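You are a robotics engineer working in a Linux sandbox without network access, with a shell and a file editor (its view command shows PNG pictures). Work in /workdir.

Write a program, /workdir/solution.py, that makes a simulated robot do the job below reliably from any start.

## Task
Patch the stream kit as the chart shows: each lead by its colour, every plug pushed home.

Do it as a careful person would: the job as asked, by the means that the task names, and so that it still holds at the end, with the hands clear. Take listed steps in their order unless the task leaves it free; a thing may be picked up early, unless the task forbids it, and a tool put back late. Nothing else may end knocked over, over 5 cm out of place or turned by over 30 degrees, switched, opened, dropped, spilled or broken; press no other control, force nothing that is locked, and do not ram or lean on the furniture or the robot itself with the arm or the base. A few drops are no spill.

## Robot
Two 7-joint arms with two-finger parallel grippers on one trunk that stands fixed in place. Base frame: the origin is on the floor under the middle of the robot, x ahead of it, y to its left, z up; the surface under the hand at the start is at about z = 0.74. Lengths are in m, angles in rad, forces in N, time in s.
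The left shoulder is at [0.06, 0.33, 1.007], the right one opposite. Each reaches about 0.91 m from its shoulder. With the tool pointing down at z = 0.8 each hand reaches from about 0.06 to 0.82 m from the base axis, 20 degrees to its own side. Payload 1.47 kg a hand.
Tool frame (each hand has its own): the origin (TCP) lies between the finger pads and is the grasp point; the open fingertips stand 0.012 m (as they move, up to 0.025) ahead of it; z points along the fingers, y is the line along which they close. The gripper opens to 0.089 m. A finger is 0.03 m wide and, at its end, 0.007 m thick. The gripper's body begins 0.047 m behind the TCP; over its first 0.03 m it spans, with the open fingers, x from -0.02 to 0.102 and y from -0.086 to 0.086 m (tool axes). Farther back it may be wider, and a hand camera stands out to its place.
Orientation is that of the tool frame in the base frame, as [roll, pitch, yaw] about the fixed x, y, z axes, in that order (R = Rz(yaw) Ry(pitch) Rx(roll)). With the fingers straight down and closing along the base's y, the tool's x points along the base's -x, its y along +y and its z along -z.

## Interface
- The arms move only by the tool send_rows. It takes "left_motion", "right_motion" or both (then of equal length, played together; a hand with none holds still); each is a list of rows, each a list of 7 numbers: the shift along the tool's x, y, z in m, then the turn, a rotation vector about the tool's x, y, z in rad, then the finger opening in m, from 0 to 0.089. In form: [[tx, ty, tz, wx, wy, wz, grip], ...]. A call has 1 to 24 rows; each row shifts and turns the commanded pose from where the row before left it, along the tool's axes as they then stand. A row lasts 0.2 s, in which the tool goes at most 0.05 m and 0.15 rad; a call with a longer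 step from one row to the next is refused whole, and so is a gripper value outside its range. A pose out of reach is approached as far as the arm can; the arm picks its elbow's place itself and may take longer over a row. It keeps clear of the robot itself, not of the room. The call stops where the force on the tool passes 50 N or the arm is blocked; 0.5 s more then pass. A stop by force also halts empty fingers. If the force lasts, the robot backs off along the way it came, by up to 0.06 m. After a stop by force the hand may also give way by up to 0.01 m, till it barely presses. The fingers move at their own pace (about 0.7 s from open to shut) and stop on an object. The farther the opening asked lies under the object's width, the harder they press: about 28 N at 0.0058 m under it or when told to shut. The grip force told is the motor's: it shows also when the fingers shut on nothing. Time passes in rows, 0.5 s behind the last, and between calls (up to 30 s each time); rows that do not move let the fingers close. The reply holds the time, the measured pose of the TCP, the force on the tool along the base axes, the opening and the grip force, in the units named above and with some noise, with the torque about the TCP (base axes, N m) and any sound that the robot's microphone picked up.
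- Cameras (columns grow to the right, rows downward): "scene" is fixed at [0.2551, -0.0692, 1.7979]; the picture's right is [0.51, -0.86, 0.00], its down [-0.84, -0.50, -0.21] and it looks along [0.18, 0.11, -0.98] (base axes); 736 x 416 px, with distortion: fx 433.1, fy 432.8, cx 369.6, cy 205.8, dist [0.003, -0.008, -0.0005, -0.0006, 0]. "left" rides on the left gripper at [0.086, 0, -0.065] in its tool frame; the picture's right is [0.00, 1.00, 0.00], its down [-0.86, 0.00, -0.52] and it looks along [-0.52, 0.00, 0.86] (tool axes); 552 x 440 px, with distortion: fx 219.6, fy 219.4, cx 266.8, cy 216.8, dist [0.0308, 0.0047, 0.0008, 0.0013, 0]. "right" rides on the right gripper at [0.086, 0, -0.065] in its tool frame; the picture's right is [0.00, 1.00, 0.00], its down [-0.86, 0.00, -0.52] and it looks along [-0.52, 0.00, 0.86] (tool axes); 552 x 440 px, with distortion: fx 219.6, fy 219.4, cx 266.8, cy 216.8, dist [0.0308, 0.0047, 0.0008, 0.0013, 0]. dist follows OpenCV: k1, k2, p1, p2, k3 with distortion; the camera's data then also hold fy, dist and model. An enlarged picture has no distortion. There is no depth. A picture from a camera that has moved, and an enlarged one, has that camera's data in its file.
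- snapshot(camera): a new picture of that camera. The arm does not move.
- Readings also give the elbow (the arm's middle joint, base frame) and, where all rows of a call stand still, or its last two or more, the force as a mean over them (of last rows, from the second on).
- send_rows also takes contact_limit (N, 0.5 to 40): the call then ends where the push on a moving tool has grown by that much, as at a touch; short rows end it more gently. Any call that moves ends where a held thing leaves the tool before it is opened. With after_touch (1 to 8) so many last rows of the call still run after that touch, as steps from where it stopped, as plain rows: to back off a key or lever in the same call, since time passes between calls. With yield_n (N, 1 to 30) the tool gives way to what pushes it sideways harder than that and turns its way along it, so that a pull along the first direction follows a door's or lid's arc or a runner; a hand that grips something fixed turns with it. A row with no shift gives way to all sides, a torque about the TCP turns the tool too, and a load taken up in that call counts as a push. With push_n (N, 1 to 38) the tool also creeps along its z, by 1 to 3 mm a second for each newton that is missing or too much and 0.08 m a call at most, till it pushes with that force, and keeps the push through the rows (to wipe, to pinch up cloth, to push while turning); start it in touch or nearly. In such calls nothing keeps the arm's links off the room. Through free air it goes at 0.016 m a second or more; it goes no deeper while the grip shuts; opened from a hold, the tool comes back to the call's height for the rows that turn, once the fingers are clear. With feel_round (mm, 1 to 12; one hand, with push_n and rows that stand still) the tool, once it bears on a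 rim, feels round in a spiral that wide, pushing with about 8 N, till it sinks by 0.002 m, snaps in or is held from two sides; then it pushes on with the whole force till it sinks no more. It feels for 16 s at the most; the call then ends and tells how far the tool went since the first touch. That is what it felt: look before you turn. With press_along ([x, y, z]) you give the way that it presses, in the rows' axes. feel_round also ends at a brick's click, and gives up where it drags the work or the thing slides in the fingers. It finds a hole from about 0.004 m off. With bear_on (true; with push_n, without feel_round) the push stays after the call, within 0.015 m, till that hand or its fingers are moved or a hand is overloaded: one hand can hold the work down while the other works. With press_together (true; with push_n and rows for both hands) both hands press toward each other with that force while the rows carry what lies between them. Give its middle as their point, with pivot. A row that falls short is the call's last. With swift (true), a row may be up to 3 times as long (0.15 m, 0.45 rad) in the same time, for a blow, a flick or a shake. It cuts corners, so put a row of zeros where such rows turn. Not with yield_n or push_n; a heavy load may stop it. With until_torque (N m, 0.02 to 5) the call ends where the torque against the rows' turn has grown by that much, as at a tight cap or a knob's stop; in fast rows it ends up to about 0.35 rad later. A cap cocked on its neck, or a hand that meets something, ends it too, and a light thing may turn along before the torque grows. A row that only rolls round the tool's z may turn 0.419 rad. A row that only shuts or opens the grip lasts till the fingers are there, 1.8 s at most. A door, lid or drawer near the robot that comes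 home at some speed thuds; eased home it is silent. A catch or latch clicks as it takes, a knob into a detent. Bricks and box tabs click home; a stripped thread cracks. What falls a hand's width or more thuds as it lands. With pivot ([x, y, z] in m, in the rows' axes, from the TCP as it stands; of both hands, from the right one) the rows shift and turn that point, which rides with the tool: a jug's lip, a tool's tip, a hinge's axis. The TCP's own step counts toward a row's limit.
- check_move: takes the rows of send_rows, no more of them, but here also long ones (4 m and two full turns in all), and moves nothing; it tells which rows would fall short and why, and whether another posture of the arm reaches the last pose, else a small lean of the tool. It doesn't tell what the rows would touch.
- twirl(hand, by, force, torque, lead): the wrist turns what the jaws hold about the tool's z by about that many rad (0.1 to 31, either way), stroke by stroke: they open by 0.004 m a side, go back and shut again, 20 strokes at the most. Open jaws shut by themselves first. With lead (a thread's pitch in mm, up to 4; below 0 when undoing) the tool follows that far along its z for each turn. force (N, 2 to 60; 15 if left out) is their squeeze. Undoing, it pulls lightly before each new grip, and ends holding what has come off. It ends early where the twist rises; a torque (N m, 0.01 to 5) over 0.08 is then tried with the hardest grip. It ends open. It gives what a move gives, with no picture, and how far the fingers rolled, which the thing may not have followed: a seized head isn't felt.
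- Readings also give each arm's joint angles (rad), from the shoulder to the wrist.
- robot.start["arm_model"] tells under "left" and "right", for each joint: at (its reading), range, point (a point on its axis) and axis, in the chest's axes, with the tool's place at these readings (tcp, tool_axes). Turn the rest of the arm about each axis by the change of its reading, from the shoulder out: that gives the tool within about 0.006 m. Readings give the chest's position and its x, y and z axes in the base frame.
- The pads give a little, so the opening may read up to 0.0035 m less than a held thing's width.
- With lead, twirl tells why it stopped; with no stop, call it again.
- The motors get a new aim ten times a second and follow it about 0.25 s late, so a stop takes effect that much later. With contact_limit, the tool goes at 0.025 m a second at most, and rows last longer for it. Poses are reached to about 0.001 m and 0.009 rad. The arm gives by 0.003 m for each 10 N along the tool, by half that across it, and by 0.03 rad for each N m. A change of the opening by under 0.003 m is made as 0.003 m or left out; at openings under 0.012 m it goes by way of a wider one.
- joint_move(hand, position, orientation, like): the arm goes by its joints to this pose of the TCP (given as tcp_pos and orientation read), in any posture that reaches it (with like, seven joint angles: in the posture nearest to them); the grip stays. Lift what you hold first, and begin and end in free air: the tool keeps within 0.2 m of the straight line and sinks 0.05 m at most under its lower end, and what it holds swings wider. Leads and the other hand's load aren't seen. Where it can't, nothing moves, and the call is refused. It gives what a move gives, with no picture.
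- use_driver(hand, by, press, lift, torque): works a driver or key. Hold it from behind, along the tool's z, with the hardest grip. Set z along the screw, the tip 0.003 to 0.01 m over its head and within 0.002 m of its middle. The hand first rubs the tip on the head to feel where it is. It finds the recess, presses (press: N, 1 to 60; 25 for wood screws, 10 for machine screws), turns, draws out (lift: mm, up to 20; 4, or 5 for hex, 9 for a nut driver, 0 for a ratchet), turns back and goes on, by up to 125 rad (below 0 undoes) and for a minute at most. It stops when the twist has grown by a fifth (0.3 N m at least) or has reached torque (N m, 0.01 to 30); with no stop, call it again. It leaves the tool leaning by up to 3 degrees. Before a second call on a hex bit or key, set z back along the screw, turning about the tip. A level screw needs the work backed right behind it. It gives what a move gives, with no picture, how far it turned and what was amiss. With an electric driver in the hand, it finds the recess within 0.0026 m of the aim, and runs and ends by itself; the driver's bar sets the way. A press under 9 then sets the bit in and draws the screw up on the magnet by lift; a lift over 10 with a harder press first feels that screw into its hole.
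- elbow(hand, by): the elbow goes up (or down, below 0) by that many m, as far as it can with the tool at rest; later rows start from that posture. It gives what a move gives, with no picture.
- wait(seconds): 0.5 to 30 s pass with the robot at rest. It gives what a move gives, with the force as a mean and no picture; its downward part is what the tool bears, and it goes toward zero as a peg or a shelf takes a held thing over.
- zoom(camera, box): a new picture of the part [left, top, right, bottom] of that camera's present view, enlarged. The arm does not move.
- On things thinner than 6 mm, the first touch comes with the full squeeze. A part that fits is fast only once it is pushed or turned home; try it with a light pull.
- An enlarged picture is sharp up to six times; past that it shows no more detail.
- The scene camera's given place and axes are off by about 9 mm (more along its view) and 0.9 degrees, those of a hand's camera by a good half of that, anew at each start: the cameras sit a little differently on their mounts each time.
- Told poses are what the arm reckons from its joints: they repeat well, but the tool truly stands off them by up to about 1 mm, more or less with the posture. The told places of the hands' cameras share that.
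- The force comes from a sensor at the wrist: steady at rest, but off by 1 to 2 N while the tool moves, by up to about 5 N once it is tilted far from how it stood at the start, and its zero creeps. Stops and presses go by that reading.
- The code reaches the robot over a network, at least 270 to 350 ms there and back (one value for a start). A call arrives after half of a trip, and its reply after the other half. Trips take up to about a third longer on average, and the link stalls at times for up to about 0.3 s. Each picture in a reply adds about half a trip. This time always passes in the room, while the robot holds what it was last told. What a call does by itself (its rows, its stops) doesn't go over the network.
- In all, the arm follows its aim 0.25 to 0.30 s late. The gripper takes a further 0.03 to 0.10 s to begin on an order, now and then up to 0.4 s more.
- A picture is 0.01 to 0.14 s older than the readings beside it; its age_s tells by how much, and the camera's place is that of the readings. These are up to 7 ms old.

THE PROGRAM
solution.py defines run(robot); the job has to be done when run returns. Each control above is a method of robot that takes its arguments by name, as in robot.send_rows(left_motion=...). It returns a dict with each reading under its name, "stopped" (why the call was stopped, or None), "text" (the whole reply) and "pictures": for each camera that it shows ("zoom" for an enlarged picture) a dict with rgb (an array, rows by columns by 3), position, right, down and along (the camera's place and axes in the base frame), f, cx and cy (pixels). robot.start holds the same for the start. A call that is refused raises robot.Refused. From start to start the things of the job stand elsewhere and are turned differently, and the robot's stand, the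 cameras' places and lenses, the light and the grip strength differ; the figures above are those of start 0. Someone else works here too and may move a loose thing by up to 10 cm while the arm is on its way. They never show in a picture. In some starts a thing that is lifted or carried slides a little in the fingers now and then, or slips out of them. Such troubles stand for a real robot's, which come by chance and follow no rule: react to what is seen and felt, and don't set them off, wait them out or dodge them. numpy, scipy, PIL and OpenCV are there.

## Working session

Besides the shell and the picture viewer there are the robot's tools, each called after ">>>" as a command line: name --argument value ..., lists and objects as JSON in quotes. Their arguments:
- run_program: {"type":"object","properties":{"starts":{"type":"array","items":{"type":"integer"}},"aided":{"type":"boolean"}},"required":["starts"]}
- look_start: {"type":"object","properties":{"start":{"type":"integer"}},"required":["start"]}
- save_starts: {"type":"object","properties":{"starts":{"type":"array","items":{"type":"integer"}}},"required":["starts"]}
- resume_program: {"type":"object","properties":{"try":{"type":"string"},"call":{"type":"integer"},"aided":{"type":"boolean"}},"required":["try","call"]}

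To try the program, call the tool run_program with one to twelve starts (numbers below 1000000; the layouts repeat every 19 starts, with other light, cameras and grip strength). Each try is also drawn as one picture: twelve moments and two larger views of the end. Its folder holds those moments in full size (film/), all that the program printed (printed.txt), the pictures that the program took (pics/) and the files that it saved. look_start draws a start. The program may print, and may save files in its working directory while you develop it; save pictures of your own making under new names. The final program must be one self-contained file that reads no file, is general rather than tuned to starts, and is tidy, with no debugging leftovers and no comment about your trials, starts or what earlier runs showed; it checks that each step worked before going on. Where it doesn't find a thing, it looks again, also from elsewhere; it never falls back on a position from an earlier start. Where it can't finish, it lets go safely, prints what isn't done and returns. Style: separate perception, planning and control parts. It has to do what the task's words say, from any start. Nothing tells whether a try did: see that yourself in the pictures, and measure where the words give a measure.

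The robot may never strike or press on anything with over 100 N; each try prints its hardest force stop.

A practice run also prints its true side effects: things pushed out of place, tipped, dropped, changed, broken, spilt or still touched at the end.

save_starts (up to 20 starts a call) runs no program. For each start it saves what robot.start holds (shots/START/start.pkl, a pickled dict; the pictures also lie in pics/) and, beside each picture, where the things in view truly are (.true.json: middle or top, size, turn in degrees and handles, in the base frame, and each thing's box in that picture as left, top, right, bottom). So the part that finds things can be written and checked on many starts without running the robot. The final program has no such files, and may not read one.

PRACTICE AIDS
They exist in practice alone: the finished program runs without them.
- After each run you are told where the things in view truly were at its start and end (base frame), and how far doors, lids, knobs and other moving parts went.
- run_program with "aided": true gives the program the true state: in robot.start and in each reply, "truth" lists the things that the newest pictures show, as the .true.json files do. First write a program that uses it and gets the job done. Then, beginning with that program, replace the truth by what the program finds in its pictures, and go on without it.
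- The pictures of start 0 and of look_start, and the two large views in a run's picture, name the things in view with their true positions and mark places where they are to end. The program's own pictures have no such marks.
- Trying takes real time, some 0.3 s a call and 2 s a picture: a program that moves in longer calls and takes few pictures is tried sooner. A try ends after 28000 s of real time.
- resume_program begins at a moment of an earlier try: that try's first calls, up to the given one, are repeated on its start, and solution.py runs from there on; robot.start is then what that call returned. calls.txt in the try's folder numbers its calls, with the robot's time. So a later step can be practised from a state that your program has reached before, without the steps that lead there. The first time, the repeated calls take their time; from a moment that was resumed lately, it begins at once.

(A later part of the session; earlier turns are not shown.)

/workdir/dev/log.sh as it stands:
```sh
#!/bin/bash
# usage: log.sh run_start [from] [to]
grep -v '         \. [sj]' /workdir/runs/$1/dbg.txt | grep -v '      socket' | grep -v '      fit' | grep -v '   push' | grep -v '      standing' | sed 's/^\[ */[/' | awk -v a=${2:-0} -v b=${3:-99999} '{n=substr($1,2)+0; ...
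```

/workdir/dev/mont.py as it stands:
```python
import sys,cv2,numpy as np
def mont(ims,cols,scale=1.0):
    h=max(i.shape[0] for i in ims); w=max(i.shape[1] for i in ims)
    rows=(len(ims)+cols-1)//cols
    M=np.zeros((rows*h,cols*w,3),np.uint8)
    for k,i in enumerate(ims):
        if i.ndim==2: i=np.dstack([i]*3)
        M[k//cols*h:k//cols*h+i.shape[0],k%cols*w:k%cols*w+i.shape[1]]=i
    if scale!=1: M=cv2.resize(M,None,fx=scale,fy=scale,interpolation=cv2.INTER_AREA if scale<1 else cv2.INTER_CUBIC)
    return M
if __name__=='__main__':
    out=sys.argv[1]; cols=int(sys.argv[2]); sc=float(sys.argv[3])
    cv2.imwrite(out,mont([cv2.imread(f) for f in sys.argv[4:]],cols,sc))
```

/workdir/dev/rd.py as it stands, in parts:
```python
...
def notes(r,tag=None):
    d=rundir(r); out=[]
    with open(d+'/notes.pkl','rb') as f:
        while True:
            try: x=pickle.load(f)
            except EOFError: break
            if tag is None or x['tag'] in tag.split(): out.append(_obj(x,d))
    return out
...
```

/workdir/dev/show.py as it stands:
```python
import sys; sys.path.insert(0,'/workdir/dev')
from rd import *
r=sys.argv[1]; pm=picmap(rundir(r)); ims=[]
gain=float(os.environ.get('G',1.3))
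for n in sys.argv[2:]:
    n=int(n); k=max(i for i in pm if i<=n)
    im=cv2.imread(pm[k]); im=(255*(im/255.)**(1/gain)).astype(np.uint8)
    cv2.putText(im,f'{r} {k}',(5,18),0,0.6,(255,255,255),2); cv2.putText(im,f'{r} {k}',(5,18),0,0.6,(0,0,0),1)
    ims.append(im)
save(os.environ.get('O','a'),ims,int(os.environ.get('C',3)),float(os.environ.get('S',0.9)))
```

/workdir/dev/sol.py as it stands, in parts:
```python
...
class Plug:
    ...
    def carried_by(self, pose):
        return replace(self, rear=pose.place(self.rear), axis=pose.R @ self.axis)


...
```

```bash
cd /workdir && W=215 dev/log.sh 024_start4 455 865 | grep -v "   tip\|socket off\|carry\|JUDGE [SEM]\|detour" | sed -E 's/ \[ ?-?[0-9.]+ +-?[0-9.]+ +-?[0-9.]+ +-?[0-9.]+ +-?[0-9.]+ +-?[0-9.]+ +-?[0-9.]+ *\]//'
```

```text
[457 1042.4] ===== CROWD CAM OUT
[465 1052.3] SURVEY [0.4042 0.1028 0.75  ] [('red', [0.298, 0.132, 0.747], 88, 0, 0.92), ('blue', [0.404, 0.129, 0.747], 111, 0, 0.91)]
[465 1052.3] PLAN left lay only [0.4038 0.1286 0.7475] width 0.015 slack 0.0 open 0.033 angle 90 cost 0.61 3.08 [0.3407 0.1886 0.7475]
[469 1063.5]    relook 0.85 moved [-0.4135  0.6755 -0.0098] 0.6
[478 1090.7] ===== CROWD CAM OUT
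[486 1099.5] SURVEY [0.3815 0.1343 0.75  ] [('red', [0.282, 0.168, 0.747], 89, 0, 0.92), ('blue', [0.381, 0.16, 0.747], 114, 0, 0.9)]
[486 1099.5] PLAN left lay only [0.3814 0.1596 0.7475] width 0.015 slack 0.0 open 0.033 angle 90 cost 0.0 2.43 [0.3407 0.1896 0.7475]
[490 1110.9]    relook 0.87 moved [-0.6485  1.2004 -0.0081] 0.4
[499 1136.7] ===== CROWD CAM OUT
[507 1145.3] SURVEY [0.3873 0.1321 0.75  ] [('red', [0.282, 0.172, 0.747], 91, 0, 0.92), ('blue', [0.386, 0.159, 0.747], 114, 0, 0.91)]
[507 1145.3] PLAN left lay only [0.3864 0.159  0.7475] width 0.015 slack 0.0 open 0.033 angle 64 cost 0.44 2.86 [0.3407 0.219  0.7475]
[511 1157.2]    relook 0.91 moved [-0.3761  0.1256 -0.0032] 0.0
[520 1183.8] ===== CROWD CAM OUT
[528 1192.0] SURVEY [0.3905 0.1406 0.75  ] [('red', [0.277, 0.179, 0.747], 88, 0, 0.92), ('blue', [0.389, 0.172, 0.747], 108, 0, 0.9)]
[528 1192.0] PLAN left lay only [0.3886 0.1722 0.7475] width 0.015 slack 0.0 open 0.033 angle 90 cost 0.0 2.39 [0.3407 0.2023 0.7475]
[532 1203.4]    relook 0.87 moved [-0.3569  0.8467 -0.0237] 0.1
[541 1229.5] ===== CROWD CAM OUT
[549 1237.9] SURVEY [0.3792 0.1414 0.75  ] [('red', [0.276, 0.182, 0.747], 88, 0, 0.93), ('blue', [0.377, 0.172, 0.747], 113, 0, 0.91)]
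[549 1237.9] PLAN left lay only [0.377  0.1724 0.7475] width 0.015 slack 0.0 open 0.033 angle 64 cost 0.14 2.54 [0.3407 0.2024 0.7475]
[553 1249.7]    relook 0.91 moved [-0.4851  0.3625 -0.0137] -0.0
[562 1275.2] ===== CROWD CAM OUT
[570 1283.6] SURVEY [0.376  0.1472 0.75  ] [('red', [0.275, 0.185, 0.747], 89, 0, 0.92), ('blue', [0.375, 0.174, 0.747], 113, 0, 0.9)]
[570 1283.6] PLAN left lay only [0.3752 0.1738 0.7475] width 0.015 slack 0.0 open 0.033 angle 90 cost 0.55 2.95 [0.3407 0.2038 0.7475]
[574 1295.0]    relook 0.84 moved [-0.298   0.7621 -0.0062] 0.1
[583 1320.6] ===== CROWD CAM OUT
[591 1330.6] SURVEY [0.3742 0.1546 0.75  ] [('red', [0.274, 0.187, 0.747], 88, 0, 0.93), ('blue', [0.376, 0.177, 0.747], 112, 0, 0.91)]
[591 1330.6] PLAN left lay only [0.3756 0.1766 0.7475] width 0.00635 slack 0.0 open 0.024 angle 90 cost 0.9 3.29 [0.3407 0.1766 0.7475]
[595 1342.7]    relook 0.83 moved [-0.5712  0.801  -0.0053] -0.5
[604 1367.7] ===== CROWD CAM OUT
[612 1379.3] SURVEY [0.3643 0.1401 0.75  ] [('red', [0.275, 0.187, 0.747], 90, 0, 0.93), ('blue', [0.361, 0.171, 0.747], 120, 0, 0.91)]
[612 1379.3] PLAN left lay only [0.3611 0.1705 0.7475] width 0.015 slack 0.0 open 0.033 angle 90 cost 0.0 2.43 [0.3407 0.2005 0.7475]
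[616 1391.2]    relook 0.87 moved [-0.7591  0.8165 -0.0101] -0.1
[625 1417.5] ===== STAGE CAM OUT
[633 1425.8] SURVEY [0.2727 0.1579 0.75  ] [('red', [0.273, 0.189, 0.747], 89, 0, 0.92), ('blue', [0.37, 0.177, 0.747], 114, 0, 0.92)]
[633 1425.8] PLAN left plug only [0.2733 0.1892 0.7475] width 0.015 slack 0.0 open 0.033 angle 30 cost 0.1 0.48 None
[634 1425.8]    refused joint_move it found no way there; nothing moved
[633 1425.8] PLAN left plug only [0.2733 0.1892 0.7475] width 0.015 slack 0.0 open 0.033 angle 37 cost 0.26 0.8 None
[637 1436.7]    relook 0.93 moved [-0.1081  0.2476  0.0084] 0.1
[642 1445.6]    held 0.75 False dtip [0.3 0.  0.1] dang -0.1
[650 1470.3]    held 0.63 False dtip [ 1.1 -0.1  1. ] dang 0.1
[657 1484.2]    entered 3 0.0
[695 1543.0] ===== CROWD CAM OUT
[704 1557.6] SURVEY [0.3922 0.1533 0.75  ] [('blue', [0.391, 0.182, 0.747], 108, 0, 0.82), ('blue', [0.404, 0.153, 0.747], -66, 0, 0.42)]
[704 1557.6] PLAN left lay only [0.3907 0.1819 0.7475] width 0.00635 slack 0.0 open 0.024 angle 90 cost 3.13 5.61 [0.3247 0.1819 0.7475]
[708 1571.9]    relook 0.71 moved [ 2.0979 -1.3144  0.0202] -4.6
[717 1598.9] ===== CROWD CAM OUT
[725 1609.2] SURVEY [0.4082 0.1252 0.75  ] [('blue', [0.336, 0.181, 0.747], 121, 0, 0.91)]
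[725 1609.2] PLAN left plug only [0.3359 0.181  0.7475] width 0.015 slack 0.0 open 0.033 angle 44 cost 2.23 2.9 None
[729 1621.7]    relook 0.86 moved [ 10.6793 -15.5886   0.0015] -2.5
[731 1630.4] SETBACK the plug no longer lies where it was seen
[731 1630.4] ===== CROWD CAM OUT
[739 1640.8] SURVEY [0.389  0.1217 0.75  ] [('blue', [0.345, 0.164, 0.747], 122, 0, 0.9)]
[739 1640.8] PLAN right lay only [0.3451 0.1635 0.7475] width 0.015 slack 0.0 open 0.033 angle 64 cost 0.14 3.08 [0.2927 0.1635 0.7475]
[744 1655.9]    relook 0.74 moved [-1.2709  2.3636 -0.019 ] 0.2
[754 1683.0] ===== CROWD CAM OUT
[762 1692.3] SURVEY [0.3106 0.1308 0.7493] [('blue', [0.309, 0.157, 0.747], 139, 0, 0.9)]
[762 1692.3] PLAN left plug only [0.3085 0.1573 0.7468] width 0.015 slack 0.0 open 0.033 angle 44 cost 1.23 2.28 None
[767 1707.0]    relook 0.92 moved [-0.4227 -0.6277  0.0593] 0.0
[772 1715.9]    held 0.23 False dtip [ -6.2   0.3 -14.4] dang 11.5
[772 1715.9] SETBACK the plug lies askew in the fingers
[778 1738.0] ===== CROWD CAM OUT
[786 1747.8] SURVEY [0.3252 0.1157 0.75  ] [('blue', [0.32, 0.145, 0.747], 140, 0, 0.91)]
[786 1747.8] PLAN left plug only [0.3204 0.1448 0.7475] width 0.015 slack 0.0 open 0.038 angle 44 cost 1.52 2.38 None
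[790 1760.0]    relook 0.91 moved [-0.4607  0.1529 -0.004 ] -0.1
[795 1768.8]    held 0.56 False dtip [ 1.7 -2.3  1.5] dang 0.1
[803 1790.9]    held 0.52 False dtip [ 2.5 -1.3  2.5] dang 0.1
[806 1798.1]    entered 0 0.0
[823 1831.6]    JUDGE CROWD CAM OUT 0.8 4.9
[825 1838.9] ===== CROWD CAM OUT
[846 1889.6]    JUDGE CROWD CAM OUT 0.82 3.8
[848 1896.0] ===== CROWD CAM OUT
[863 1925.8]    JUDGE CROWD CAM OUT 0.85 -0.9
```

```bash
cd /workdir && python3 dev/show.py 24.4 463 475 484 496 570 704 725 772 803 && python3 dev/plan.py 24.4 486:"CROWD CAM OUT" 570:"CROWD CAM OUT" >/tmp/o.txt; cat /tmp/o.txt | cut -c1-220;  python3 dev/show.py 24.4 463 475 484 496 570 704 725 772 803
```

```text
486 CROWD CAM OUT [('blue', array([0.381, 0.16 , 0.747]), 114, 0, np.float64(0.9))]
  times 0.5 1.8 110
   left 2.43 0.0 spot [0.381 0.161 0.741] slack 0.0 open 0.033 R [ 0. -0. -1.] (array([0.341, 0.19 , 0.747]), 100) [-0.172 -0.382  0.621  2.474  0.261  0.999  2.261]
   left 2.43 0.0 spot [0.381 0.161 0.741] slack 0.0 open 0.033 R [ 0. -0. -1.] (array([0.341, 0.19 , 0.747]), 100) [ 0.399 -0.311  0.083  2.481  0.031  0.97   2.45 ]
   left 2.43 0.0 spot [0.381 0.161 0.741] slack 0.0 open 0.033 R [-0.  0. -1.] (array([0.341, 0.19 , 0.747]), 100) [ 0.181 -0.323  0.29   2.48   0.11   0.975 -0.756]
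   left 2.43 0.0 spot [0.381 0.161 0.741] slack 0.0 open 0.033 R [-0.  0. -1.] (array([0.341, 0.19 , 0.747]), 100) [ 0.693 -0.316 -0.197  2.481 -0.074  0.972 -0.605]
570 CROWD CAM OUT [('blue', array([0.375, 0.174, 0.747]), 113, 0, np.float64(0.9))]
  times 0.4 1.9 102
   left 2.4 0.0 spot [0.375 0.175 0.741] slack 0.0 open 0.033 R [ 0. -0. -1.] (array([0.341, 0.204, 0.747]), 100) [-0.186 -0.43   0.606  2.51   0.284  1.011  2.188]
   left 2.4 0.0 spot [0.375 0.175 0.741] slack 0.0 open 0.033 R [ 0. -0. -1.] (array([0.341, 0.204, 0.747]), 100) [ 0.391 -0.353  0.064  2.518  0.027  0.976  2.402]
   left 2.4 0.0 spot [0.375 0.175 0.741] slack 0.0 open 0.033 R [-0.  0. -1.] (array([0.341, 0.204, 0.747]), 100) [ 0.171 -0.367  0.273  2.517  0.117  0.982 -0.814]
   left 2.4 0.0 spot [0.375 0.175 0.741] slack 0.0 open 0.033 R [-0.  0. -1.] (array([0.341, 0.204, 0.747]), 100) [ 0.693 -0.362 -0.223  2.518 -0.094  0.98  -0.639]
```

View /workdir/v/a.png

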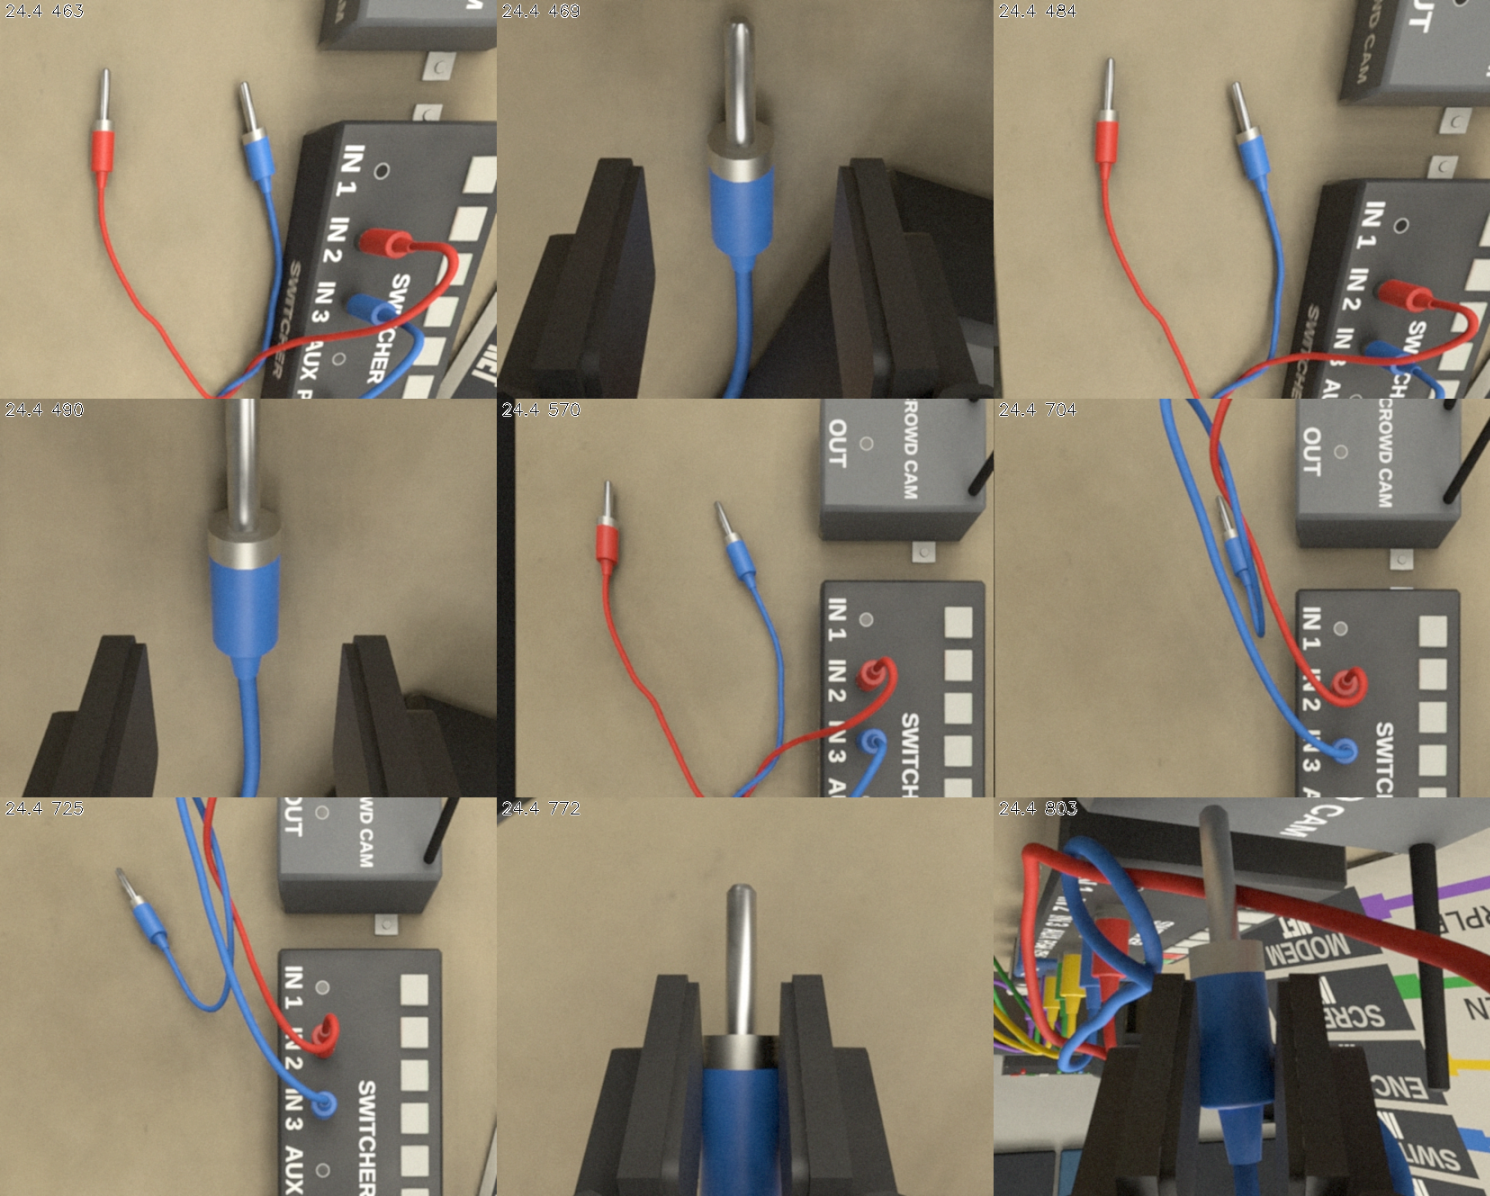

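```bash
cd /workdir && grep -n "===== SWITCHER IN 2" runs/024_start15/dbg.txt | head -8; awk '/===== SWITCHER IN 2/{f++} f==1' runs/024_start15/dbg.txt | sed 's/^\[ */[/' | grep -v '   socket [A-Z]\|  fit' | sed -E 's/ q \[[^]]*\]//; s/ +/ /g' | cut -c1-170 | head -90
```

```text
450:[343  725.3] ===== SWITCHER IN 2
467:[363  783.9] ===== SWITCHER IN 2
612:[487 1002.8] ===== SWITCHER IN 2
761:[615 1216.5] ===== SWITCHER IN 2
779:[636 1267.2] ===== SWITCHER IN 2
931:[767 1489.6] ===== SWITCHER IN 2
1082:[897 1708.8] ===== SWITCHER IN 2
1232:[1026 1925.8] ===== SWITCHER IN 2
[343 725.3] ===== SWITCHER IN 2
[344 727.1] . joint l [0.3967, 0.13, 1.0343] F [0.1, -0.6, -0.3] w 0.0195 
[346 730.0] . joint l [0.4896, 0.1753, 1.0073] F [0.0, -0.3, -0.2] w 0.0195 
[348 732.8] . joint l [0.3227, 0.1133, 0.9769] F [0.2, -0.1, -0.3] w 0.0195 
[350 735.4] . joint l [0.4893, 0.0331, 0.9574] F [0.3, -0.4, -0.5] w 0.0195 
[351 735.4] SURVEY [0.4464 0.1848 0.75 ] [('red', [0.455, 0.242, 0.747], 56, 0, 0.91), ('red', [0.479, 0.205, 0.749], 20, -3, 0.82), ('blue', [0.417, 0.304, 0.747], 98, 0
[351 735.4] PLAN left lay first [0.4789 0.2052 0.7494] width 0.0046 slack 0.048 open 0.025 angle 64 cost 1.69 4.52 [ 0.47 -0.43 0.07 2.66 -0.53 0.7 1.32] [0.3906 0.0852 0
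[352 745.5] . joint l [0.4111, 0.1846, 0.9294] F [0.0, -0.6, -0.2] w 0.0195 
[354 751.9] . send_ l [0.4112, 0.1851, 0.8048] F [0.0, -0.4, -0.1] w 0.025 
[355 753.7] . send_ l [0.4113, 0.1847, 0.7863] F [-0.1, -0.6, 0.0] w 0.0246 
[356 756.2] . send_ l [0.4098, 0.1842, 0.7701] F [-0.1, -0.5, -0.1] w 0.025 
[357 757.5] . send_ l [0.411, 0.1838, 0.7699] F [-1.4, -0.7, 2.5] w 0.0035 
[358 762.5] . send_ l [0.4113, 0.1846, 0.8678] F [-0.2, -0.5, -0.3] w 0.0035 
[359 768.1] . send_ l [0.3873, 0.0711, 0.868] F [0.4, -0.4, -0.3] w 0.0035 
[360 773.8] . send_ l [0.3736, 0.015, 0.7699] F [0.4, -0.5, 0.0] w 0.0035 
[362 775.7] . send_ l [0.3736, 0.0148, 0.7699] F [0.3, -0.5, -0.1] w 0.0164 
[363 783.9] . send_ l [0.3732, 0.014, 0.9505] F [0.4, -0.3, -0.2] w 0.0164 
```

```bash
cd /workdir && awk '/===== SWITCHER IN 2/{f++} f==2' runs/024_start15/dbg.txt | sed 's/^\[ */[/' | grep -v '   socket [A-Z]\|  fit\| \. ' | sed -E 's/ q \[[^]]*\]//; s/ +/ /g' | cut -c1-150 | head -60; python3 dev/show.py 24.15 351 371 381 389 $(grep "   held" runs/024_start15/dbg.txt | sed 's/^\[ */[/' | awk '{n=substr($1,2)+0; if(n>400 && n<700) print n}' | head -5)
```

```text
[363 783.9] ===== SWITCHER IN 2
[371 793.8] SURVEY [0.4046 0.0772 0.75 ] [('red', [0.427, 0.117, 0.747], 50, 0, 0.92), ('red', [0.382, 0.09, 0.747], 96, 0, 0.84)]
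[371 793.8] PLAN left plug first [0.3816 0.0897 0.7475] width 0.015 slack 0.0 open 0.038 angle 30 cost 2.58 2.97 [ 0.86 0.48 0.2 1.72 -0.66 1.86 2.63]
[375 804.8] relook 0.85 moved [1.1653 0.1436 0.0137] -1.1
[380 813.5] held 0.66 False dtip [-0.7 0.5 -0.9] dang -0.3
[381 813.5] carry 95 0.0
[387 832.7] held 0.6 False dtip [-0.7 0.1 -0.6] dang -0.3
[387 832.7] socket off [ 0.3767 0.4176 -0.3384] 1
[390 839.2] tip [1.3 6.2 0.5] [1.7 4.8 0.8]
[395 847.3] tip [ 1.2 5.1 -1.2] [-0.5 7.5 3.6]
[399 853.7] tip [ 1.5 3.6 -2.5] [0.7 5.7 3. ]
[403 860.0] tip [ 2.9 5.8 -1.2] [-0.9 5.1 3. ]
[407 866.4] tip [ 2.6 6. -3.4] [0.6 7.6 2.3]
[412 874.4] tip [4.5 6.1 0.7] [1.8 8.6 2.3]
[416 880.6] tip [3.8 6.8 0.4] [1.8 7.5 2.2]
[421 888.7] tip [ 4.7 7.7 -0.5] [1.6 6.6 2.5]
[426 896.5] tip [4.6 5.8 0.9] [1.4 6.5 2.8]
[434 906.1] held 0.44 False dtip [-0.6 1.7 -1.5] dang -0.1
[434 906.1] socket off [ 0.0324 0.2651 -0.3014] 1
[438 914.1] tip [ 3.1 0.7 19.2] [-0.4 0.7 4.4]
[443 921.5] tip [ 2.8 2.7 19.6] [-0.7 1.3 4.7]
[448 928.9] tip [ 3.7 -2.1 19.4] [0.4 0.1 4.4]
[453 936.3] tip [ 2.7 4.8 19.5] [0.6 1.1 3.2]
[458 944.1] tip [ 3.8 -1.7 13.4] [1.6 0.3 4.5]
[463 951.7] tip [ 6.8 2.6 12.3] [ 1.2 -1. 4.6]
[468 959.3] tip [ 5.1 1.5 12. ] [ 1.2 -0.8 4.1]
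[473 966.9] tip [ 7.1 5.5 11.6] [0.3 0.1 4.7]
[478 974.7] tip [ 7.3 -0.9 11.4] [ 1.1 -0.7 4.1]
[480 978.4] SETBACK the plug did not go into the socket
```

View /workdir/v/a.png

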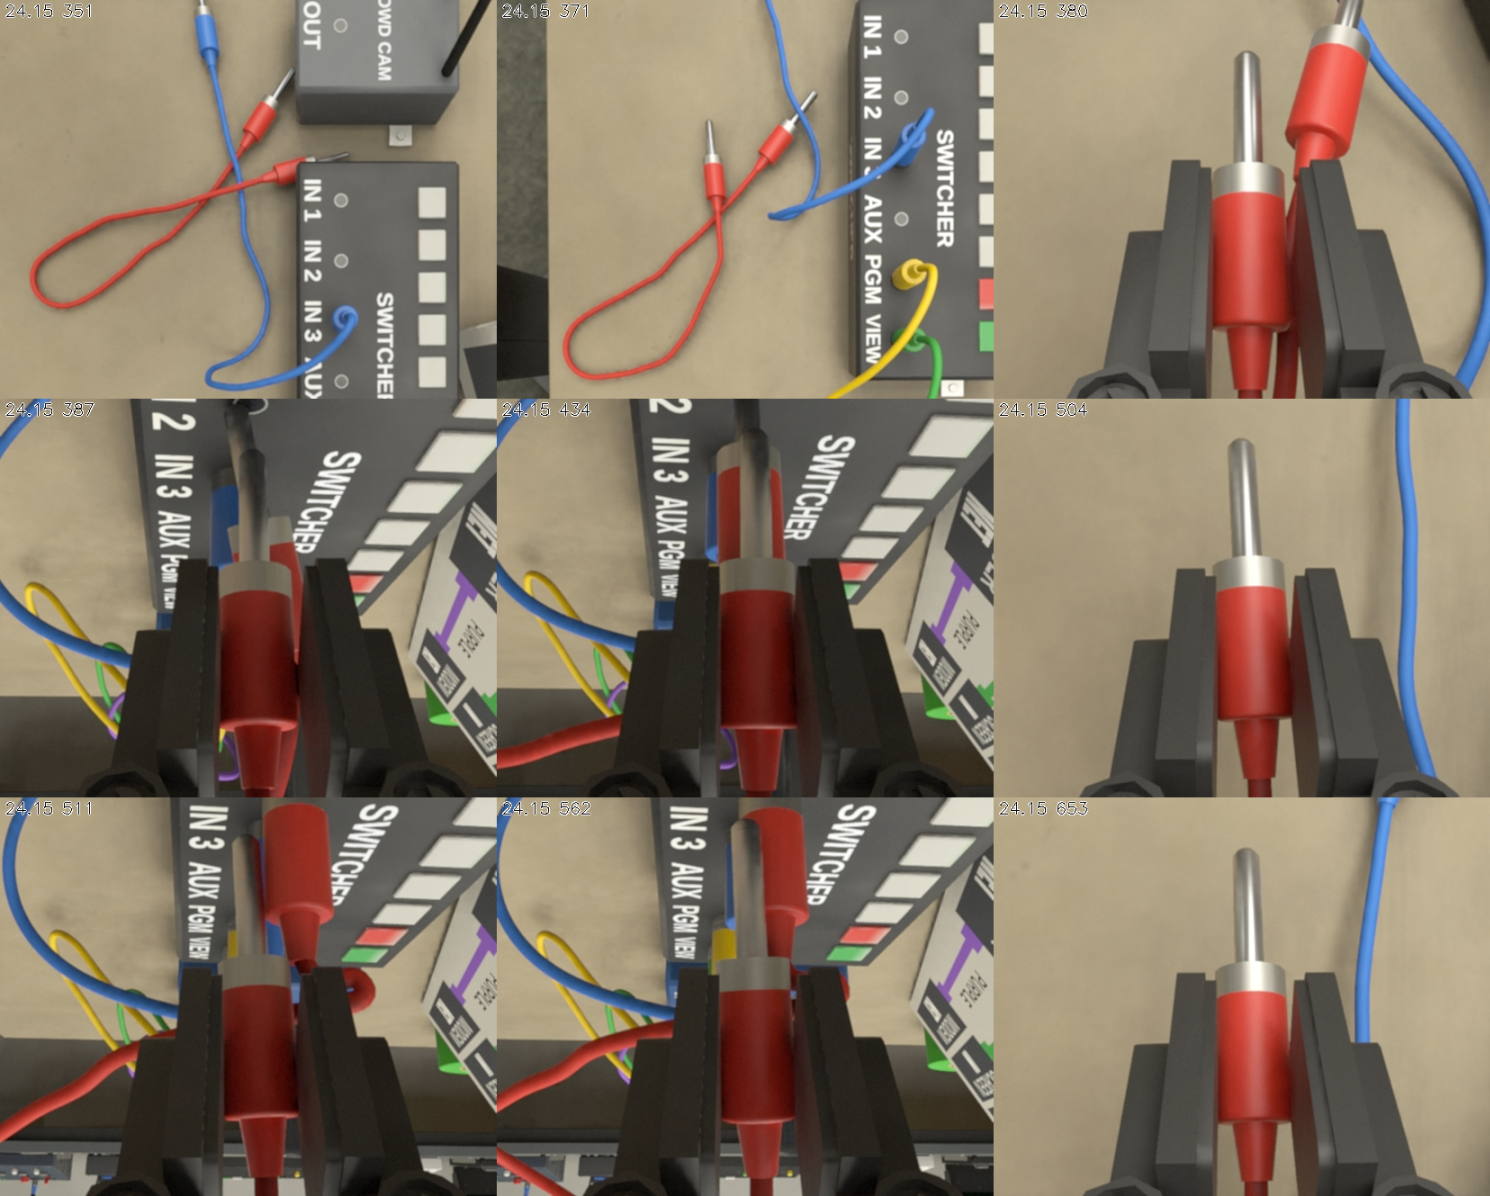

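```bash
cd /workdir && cat > dev/widths.py <<'E'
import sys; sys.path.insert(0,'/workdir/dev')
from rd import *
import collections
hist=collections.Counter(); odd=[]
for r in sys.argv[1:]:
    calls=notes(r,'call'); 
    for x in notes(r,'held'):
        if x['held'].carried_by(x['hand']).axis[2]<-0.9: continue
        c=[c for c in calls if c['n']<x['n']][-1]; side='left' if 'left_motion' in c['kw'] else 'right'
        w=round(c['rep'][side+'_width']*1000,1); hist[w]+=1
        if w>15.5: odd.append((r,x['n'],x['held'].colour,w))
print(sorted(hist.items())); print(odd)
E
R="24.0 24.2 24.4 24.10 24.11 24.12 24.13 24.14 24.15 24.16 24.17 24.18"; python3 dev/widths.py $R; sed 's/^\[ */[/' runs/024_start15/dbg.txt | awk '{n=substr($1,2)+0; if(n>=376 && n<=380) print}' | sed -E 's/ q \[[^]]*\]//; s/ +/ /g' | cut -c1-150
for s in 13 2 11 18 15; do echo == $s; sed 's/^\[ */[/' runs/024_start$s/dbg.txt | grep -v '   socket [A-Z]' | sed -E 's/ q \[[^]]*\]//; s/ +/ /g' | grep -B5 "SETBACK the \(plug was held\|plug lies\|arm\)" | cut -c1-210; done
```

```text
[(14.7, 35), (14.8, 55), (14.9, 9), (15.0, 8), (15.1, 9), (15.2, 10), (15.3, 4), (15.4, 1), (15.6, 1)]
[('24.15', 380, 'red', 15.6)]
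[376 807.0] . send_ l [0.3851, 0.0722, 0.7839] F [1.3, -0.7, -0.4] w 0.0382 
[377 808.8] . send_ l [0.3844, 0.0738, 0.7665] F [1.2, -0.6, -0.2] w 0.0382 
[378 810.0] . send_ l [0.3805, 0.0736, 0.7676] F [0.9, -0.5, -0.2] w 0.016 
[379 813.5] . send_ l [0.3802, 0.074, 0.8272] F [1.1, -0.6, -0.7] w 0.0156 
[380 813.5] fit 0.66 [-1.2 0.1 0.1 0.4 -0.3]
[380 813.5] fit 0.76 [-1.5 0. 2.2 0.5 -2.3]
[380 813.5] held 0.66 False dtip [-0.7 0.5 -0.9] dang -0.3
== 13
[66 109.3] fit 0.55 [-0.4 0.3 0.4 1.7 0. ]
[66 109.3] fit 0.62 [-0.3 0.1 0.5 -0. 6.2]
[66 109.3] held 0.65 False dtip [ 0.2 -0.5 -0.5] dang 0.1
[67 109.3] carry 90 0.91
[68 123.7] . send_ r [0.5921, -0.3185, 0.9329] F [-0.5, 0.7, -0.8] w 0.0149 ['stopped in row 19 (right hand): the held thing left the tool; the commanded pose is now the measured one']
[68 123.7] SETBACK the plug was held up on its way
--
[451 996.0] fit 0.76 [ 0.3 -0.1 -0. 1.1 -0.2]
[451 996.0] fit 0.78 [ 0.3 -0.1 0.2 1.1 -0.9]
[451 996.0] held 0.76 False dtip [-0. 0.9 0.4] dang -0.3
[452 996.0] carry 112 0.16
[453 1004.8] . send_ r [0.4639, -0.1278, 0.9428] F [1.5, -2.5, -2.9] w 0.0149 ['stopped in row 18 (right hand): the force on the tool changed by as much as was asked; the commanded pose now ']
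[453 1004.8] SETBACK the plug was held up on its way
--
[484 1080.1] . send_ r [0.6086, -0.0188, 0.8706] F [-0.3, 0.0, -0.3] w 0.0149 
[485 1081.5] . send_ r [0.6102, -0.0201, 0.8617] F [-0.4, 0.0, -0.5] w 0.0149 
[486 1081.5] fit 0.32 [-0. -0.3 0. 1.6 0.1]
[486 1081.5] fit 0.49 [-0.1 -0.1 -5.2 0.3 33.4]
[486 1081.5] held 0.41 False dtip [ 15.1 0.2 -18.9] dang 33.4
[486 1081.5] SETBACK the plug lies askew in the fingers
== 2
[292 644.8] . send_ r [0.3446, -0.206, 0.7855] F [1.0, -0.1, 0.7] w 0.0324 
[293 646.5] . send_ r [0.3457, -0.2054, 0.7688] F [1.0, -0.1, 0.7] w 0.0324 
[294 647.8] . send_ r [0.3457, -0.2055, 0.7688] F [1.1, -0.2, 0.4] w 0.0173 
[295 649.2] . send_ r [0.3456, -0.2054, 0.7688] F [0.9, -0.1, 0.5] w 0.0173 
[296 652.7] . send_ r [0.3461, -0.2059, 0.8289] F [1.0, -0.1, 0.4] w 0.0173 
[296 652.7] SETBACK the plug lies askew in the fingers
== 11
[127 244.4] . send_ r [0.4985, -0.0193, 0.7678] F [-2.8, -0.8, 1.4] w 0.0165 
[128 247.8] . send_ r [0.5, -0.0197, 0.8276] F [-2.4, -0.2, -0.9] w 0.0153 
[129 247.8] fit 0.34 [ 0.2 0.2 -0. -3.2 -0. ]
[129 247.8] fit 0.56 [ 0.3 -0.3 1.8 -4.3 -36.6]
[129 247.8] held 0.48 False dtip [-32.2 -4.2 6.7] dang -36.6
[129 247.8] SETBACK the plug lies askew in the fingers
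== 18
[228 477.1] . check right hand would fall short: row 3, 4 (row 3: joint 1 at its end (1 is at the shoulder); short by 0.026 m and 0.279 rad; another posture of the arm reaches the last pose)
[229 477.1] . check right hand would fall short: row 3, 4 (row 3: joint 1 at its end (1 is at the shoulder); short by 0.022 m and 0.244 rad; another posture of the arm reaches the last pose)
[230 477.1] . check right hand would fall short: row 3, 4 (row 3: joint 1 at its end (1 is at the shoulder); short by 0.022 m and 0.244 rad; another posture of the arm reaches the last pose)
[231 477.1] . check right hand would fall short: row 3, 4 (row 3: joint 1 at its end (1 is at the shoulder); short by 0.022 m and 0.244 rad; another posture of the arm reaches the last pose)
[232 477.1] . check right hand would fall short: row 3, 4 (row 3: joint 1 at its end (1 is at the shoulder); short by 0.022 m and 0.244 rad; another posture of the arm reaches the last pose)
[232 477.1] SETBACK the arm cannot bring the plug to its socket like this
== 15
[1103 2084.2] . send_ l [0.5079, 0.1245, 0.8379] F [-2.8, 0.4, 0.2] w 0.0148 ['stopped in row 1 (left hand): the force on the tool changed by as much as was asked; the commanded pose now li']
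[1104 2085.6] . send_ l [0.5083, 0.1247, 0.8382] F [-0.7, 0.2, 0.1] w 0.0148 ['stopped in row 1 (left hand): the force on the tool changed by as much as was asked; the commanded pose now li']
[1105 2085.6] fit 0.32 [ 1.1 1. 0.1 -1.7 0.2]
[1105 2085.6] fit 0.33 [ -5. 0.6 -3.2 0.4 -40.2]
[1105 2085.6] held 0.32 False dtip [ 0.8 -0.6 0.8] dang 0.1
[1105 2085.6] SETBACK the plug lies askew in the fingers
--
[1130 2132.1] . send_ l [0.5089, 0.1258, 0.8382] F [-1.9, 0.8, 0.2] w 0.0148 ['stopped in row 1 (left hand): the force on the tool changed by as much as was asked; the commanded pose now li']
[1131 2133.4] . send_ l [0.5102, 0.1259, 0.8398] F [-4.6, 1.5, 0.1] w 0.0148 ['stopped in row 1 (left hand): the force on the tool changed by as much as was asked; the commanded pose now li']
[1132 2133.4] fit 0.29 [ 0.1 0.9 0.1 -2.3 -0. ]
[1132 2133.4] fit 0.34 [ -5.2 1. -4.1 -0.3 -36.5]
[1132 2133.4] held 0.29 False dtip [ 0.1 -1.2 0.1] dang -0.1
[1132 2133.4] SETBACK the plug lies askew in the fingers
```

```bash
cd /workdir && f(){ W=190 dev/log.sh $1 $2 $3 | grep -v "   tip\|socket off\|detour\|relook" | sed -E 's/ \[ ?-?[0-9.]+ +-?[0-9.]+ +-?[0-9.]+ +-?[0-9.]+ +-?[0-9.]+ +-?[0-9.]+ +-?[0-9.]+ *\]//; s/ +/ /g'; }; f 024_start15 895 1240 | grep -v "JUDGE [SEM]..[ENO]\|JUDGE SWITCHER [PV]"; echo; f 024_start13 48 130; f 024_start13 430 560
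```

```text
[897 1708.8] ===== SWITCHER IN 2
[905 1718.9] SURVEY [0.5429 0.101 0.75 ] [('red', [0.396, 0.156, 0.759], 94, -21, 0.94), ('red', [0.511, 0.129, 0.812], 49, -33, 0.64)]
[905 1718.9] PLAN left plug first [0.3962 0.1557 0.7592] width 0.015 slack 0.0 open 0.033 angle 23 cost 0.75 1.05 None
[914 1739.0] held 0.75 False dtip [-0.4 0.8 -0. ] dang -0.4
[915 1739.0] carry 95 0.0
[921 1756.1] held 0.62 False dtip [-0.3 0.5 0. ] dang -0.2
[972 1830.5] held 0.6 False dtip [-0.3 -0.2 -0.1] dang -0.3
[1018 1901.1] SETBACK the plug did not go into the socket
[1026 1925.8] ===== SWITCHER IN 2
[1034 1935.2] SURVEY [0.5425 0.1017 0.75 ] [('red', [0.398, 0.149, 0.765], 98, -26, 0.92), ('red', [0.511, 0.129, 0.81], 52, -37, 0.63)]
[1034 1935.2] PLAN left lay first [0.3982 0.1486 0.7654] width 0.015 slack 0.0 open 0.033 angle 90 cost 0.14 2.83 [0.3746 0.0586 0.7475]
[1048 1978.0] ===== CROWD CAM OUT
[1056 1987.9] SURVEY [0.4108 0.2737 0.75 ] [('blue', [0.411, 0.302, 0.747], 92, 0, 0.91)]
[1056 1987.9] PLAN left plug only [0.4109 0.3022 0.7475] width 0.015 slack 0.0 open 0.033 angle 30 cost 0.37 0.46 None
[1065 2008.0] held 0.74 False dtip [-0.1 2. 0.6] dang -0.2
[1066 2008.0] carry 95 0.04
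[1072 2025.8] held 0.64 False dtip [0.4 1.8 0.1] dang 0.0
[1074 2031.3] entered 0 0.0
[1085 2051.7] JUDGE CROWD CAM OUT 0.9 -0.9
[1087 2059.0] ===== STAGE CAM OUT
[1095 2067.8] SURVEY [0.522 0.0965 0.75 ] [('red', [0.36, 0.098, 0.754], 178, -7, 0.92), ('red', [0.51, 0.128, 0.812], 52, -30, 0.63)]
[1095 2067.8] PLAN left plug first [0.5105 0.1281 0.8121] width 0.015 slack 0.0 open 0.033 angle 32 cost 1.72 1.81 None
[1105 2085.6] held 0.32 False dtip [ 0.8 -0.6 0.8] dang 0.1
[1105 2085.6] SETBACK the plug lies askew in the fingers
[1108 2089.9] lay stopped
[1114 2101.3] ===== STAGE CAM OUT
[1122 2110.6] SURVEY [0.5133 0.1054 0.75 ] [('red', [0.361, 0.098, 0.752], 178, -6, 0.92), ('red', [0.511, 0.127, 0.813], 55, -35, 0.64)]
[1122 2110.6] PLAN left plug first [0.5107 0.1274 0.8129] width 0.015 slack 0.0 open 0.033 angle 27 cost 3.46 3.61 None
[1132 2133.4] held 0.29 False dtip [ 0.1 -1.2 0.1] dang -0.1
[1132 2133.4] SETBACK the plug lies askew in the fingers
[1135 2137.8] lay stopped
[1141 2149.4] ===== STAGE CAM OUT
[1149 2157.8] SURVEY [0.5138 0.1059 0.75 ] [('red', [0.361, 0.098, 0.752], 177, -6, 0.92), ('red', [0.512, 0.128, 0.817], 58, -44, 0.63)]
[1149 2157.8] PLAN left lay first [0.512 0.1279 0.8172] width 0.015 slack 0.0 open 0.033 angle 46 cost 1.54 4.4 [0.3906 0.1878 0.7475]
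[1158 2179.4] lay stopped
[1163 2190.8] ===== STAGE CAM OUT
[1171 2200.9] SURVEY [0.3602 0.0722 0.75 ] [('red', [0.361, 0.098, 0.751], 179, -11, 0.93), ('red', [0.46, 0.07, 0.789], 1, -26, 0.57)]
[1171 2200.9] PLAN left plug only [0.3607 0.098 0.7508] width 0.015 slack 0.0 open 0.033 angle 41 cost 0.46 0.68 None
[1182 2224.9] held 0.82 False dtip [ 0.2 -0.2 0.6] dang -0.2
[1183 2224.9] carry 95 0.06
[1190 2256.2] held 0.7 False dtip [ 1.4 -0. 0.8] dang 0.0
[1196 2268.1] entered 3 0.0
[1206 2286.5] JUDGE STAGE CAM OUT 0.9 -0.8
[1212 2300.3] JUDGE STAGE CAM OUT 0.75 -1.8
[1214 2302.4] JUDGE CROWD CAM OUT 0.85 -1.8
[1216 2305.2] JUDGE SWITCHER IN 2 0.87 5.1
[1218 2308.4] JUDGE SWITCHER IN 2 0.69 4.9
[1220 2311.9] JUDGE SWITCHER IN 2 0.83 5.3
[1222 2315.0] JUDGE SWITCHER IN 3 0.86 -2.2
[1235 2331.1] ===== SWITCHER IN 2

[48 72.1] CAL left [ 0.6114 -0.1771 0.785 ] -0.0001268681332908186 [-1.0554 1.8072 -9.71 -2.7113 7.6001 2.7034] 21
[48 72.1] ===== MODEM NET
[57 87.0] SURVEY [ 0.4243 -0.315 0.7501] [('purple', [0.401, -0.287, 0.748], 98, 0, 0.96), ('purple', [0.447, -0.28, 0.748], 98, 0, 0.96)]
[57 87.0] PLAN right plug first [ 0.4466 -0.2805 0.7476] width 0.015 slack 0.0 open 0.033 angle 30 cost 1.75 2.7 None
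[66 109.3] held 0.65 False dtip [ 0.2 -0.5 -0.5] dang 0.1
[67 109.3] carry 90 0.91
[68 123.7] SETBACK the plug was held up on its way
[76 151.4] ===== MODEM NET
[84 161.4] SURVEY [ 0.4676 -0.352 0.7501] [('green', [0.575, -0.264, 0.761], 102, -15, 0.89), ('green', [0.583, -0.283, 0.771], 75, -23, 0.46), ('purple', [0.442, -0.326, 0.748], 118, 0, 
[84 161.4] PLAN right plug first [ 0.4861 -0.3131 0.755 ] width 0.015 slack 0.0 open 0.033 angle 31 cost 0.05 1.02 None
[93 182.8] held 0.68 False dtip [-0.4 -0.8 -0.4] dang -0.1
[94 182.8] carry 90 0.91
[100 205.4] held 0.75 False dtip [ 0.1 -0.3 0.4] dang -0.1
[107 220.8] entered 0 0.0
[118 243.2] JUDGE MODEM NET 0.95 0.1
[120 250.4] ===== SCREEN IN
[128 259.5] SURVEY [ 0.5932 -0.2893 0.7501] [('yellow', [0.539, -0.191, 0.75], 117, -7, 0.64), ('yellow', [0.525, -0.187, 0.772], -152, 78, 0.63), ('green', [0.575, -0.265, 0.763], 97, -18
[128 259.5] PLAN right lay first [ 0.6083 -0.2575 0.7553] width 0.0046 slack 0.16 open 0.025 angle 90 cost 2.34 4.85 [ 0.4574 -0.2277 0.7476]
[434 968.6] ===== SWITCHER PGM
[442 976.7] SURVEY [ 0.4678 -0.1658 0.7501] [('yellow', [0.468, -0.141, 0.748], 135, 0, 0.92)]
[442 976.7] PLAN right plug only [ 0.4679 -0.1407 0.7476] width 0.015 slack 0.0 open 0.033 angle 44 cost 0.63 1.19 None
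[451 996.0] held 0.76 False dtip [-0. 0.9 0.4] dang -0.3
[452 996.0] carry 112 0.16
[453 1004.8] SETBACK the plug was held up on its way
[455 1008.4] lay stopped
[461 1032.9] ===== SWITCHER PGM
[469 1041.6] SURVEY [ 0.4711 -0.1594 0.7501] [('yellow', [0.469, -0.128, 0.748], 109, 0, 0.92)]
[469 1041.6] PLAN right plug only [ 0.4689 -0.1281 0.7476] width 0.015 slack 0.0 open 0.033 angle 30 cost 0.13 0.54 None
[478 1059.6] held 0.65 False dtip [-0.2 0.6 0.3] dang -0.4
[479 1059.6] carry 95 0.0
[486 1081.5] held 0.41 False dtip [ 15.1 0.2 -18.9] dang 33.4
[486 1081.5] SETBACK the plug lies askew in the fingers
[494 1109.2] ===== SWITCHER PGM
[502 1119.0] SURVEY [ 0.4952 -0.0516 0.7501] [('yellow', [0.497, -0.02, 0.748], 71, 0, 0.92)]
[502 1119.0] PLAN left plug only [ 0.4972 -0.0205 0.7476] width 0.015 slack 0.0 open 0.033 angle 30 cost 0.1 0.68 None
[512 1142.2] held 0.7 False dtip [0.4 0.2 0.5] dang -0.1
[513 1142.2] carry 95 0.0
[519 1160.5] held 0.58 False dtip [ 0.5 0.5 -0.1] dang 0.3
[522 1167.9] entered 0 0.0
[532 1186.7] JUDGE SWITCHER PGM 0.92 -1.4
[534 1193.9] ===== SWITCHER IN 3
[542 1203.8] SURVEY [0.4232 0.3539 0.75 ] [('blue', [0.459, 0.406, 0.747], 120, 0, 0.92), ('blue', [0.42, 0.384, 0.747], 120, 0, 0.91)]
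[542 1203.8] PLAN left plug first [0.4595 0.4064 0.7475] width 0.015 slack 0.0 open 0.033 angle 30 cost 0.1 0.28 None
[551 1224.0] held 0.69 False dtip [ 0.6 -0. 0.1] dang 0.1
[552 1224.0] carry 95 0.01
[559 1258.4] held 0.59 False dtip [ 0.3 -0.3 0.3] dang 0.0
```

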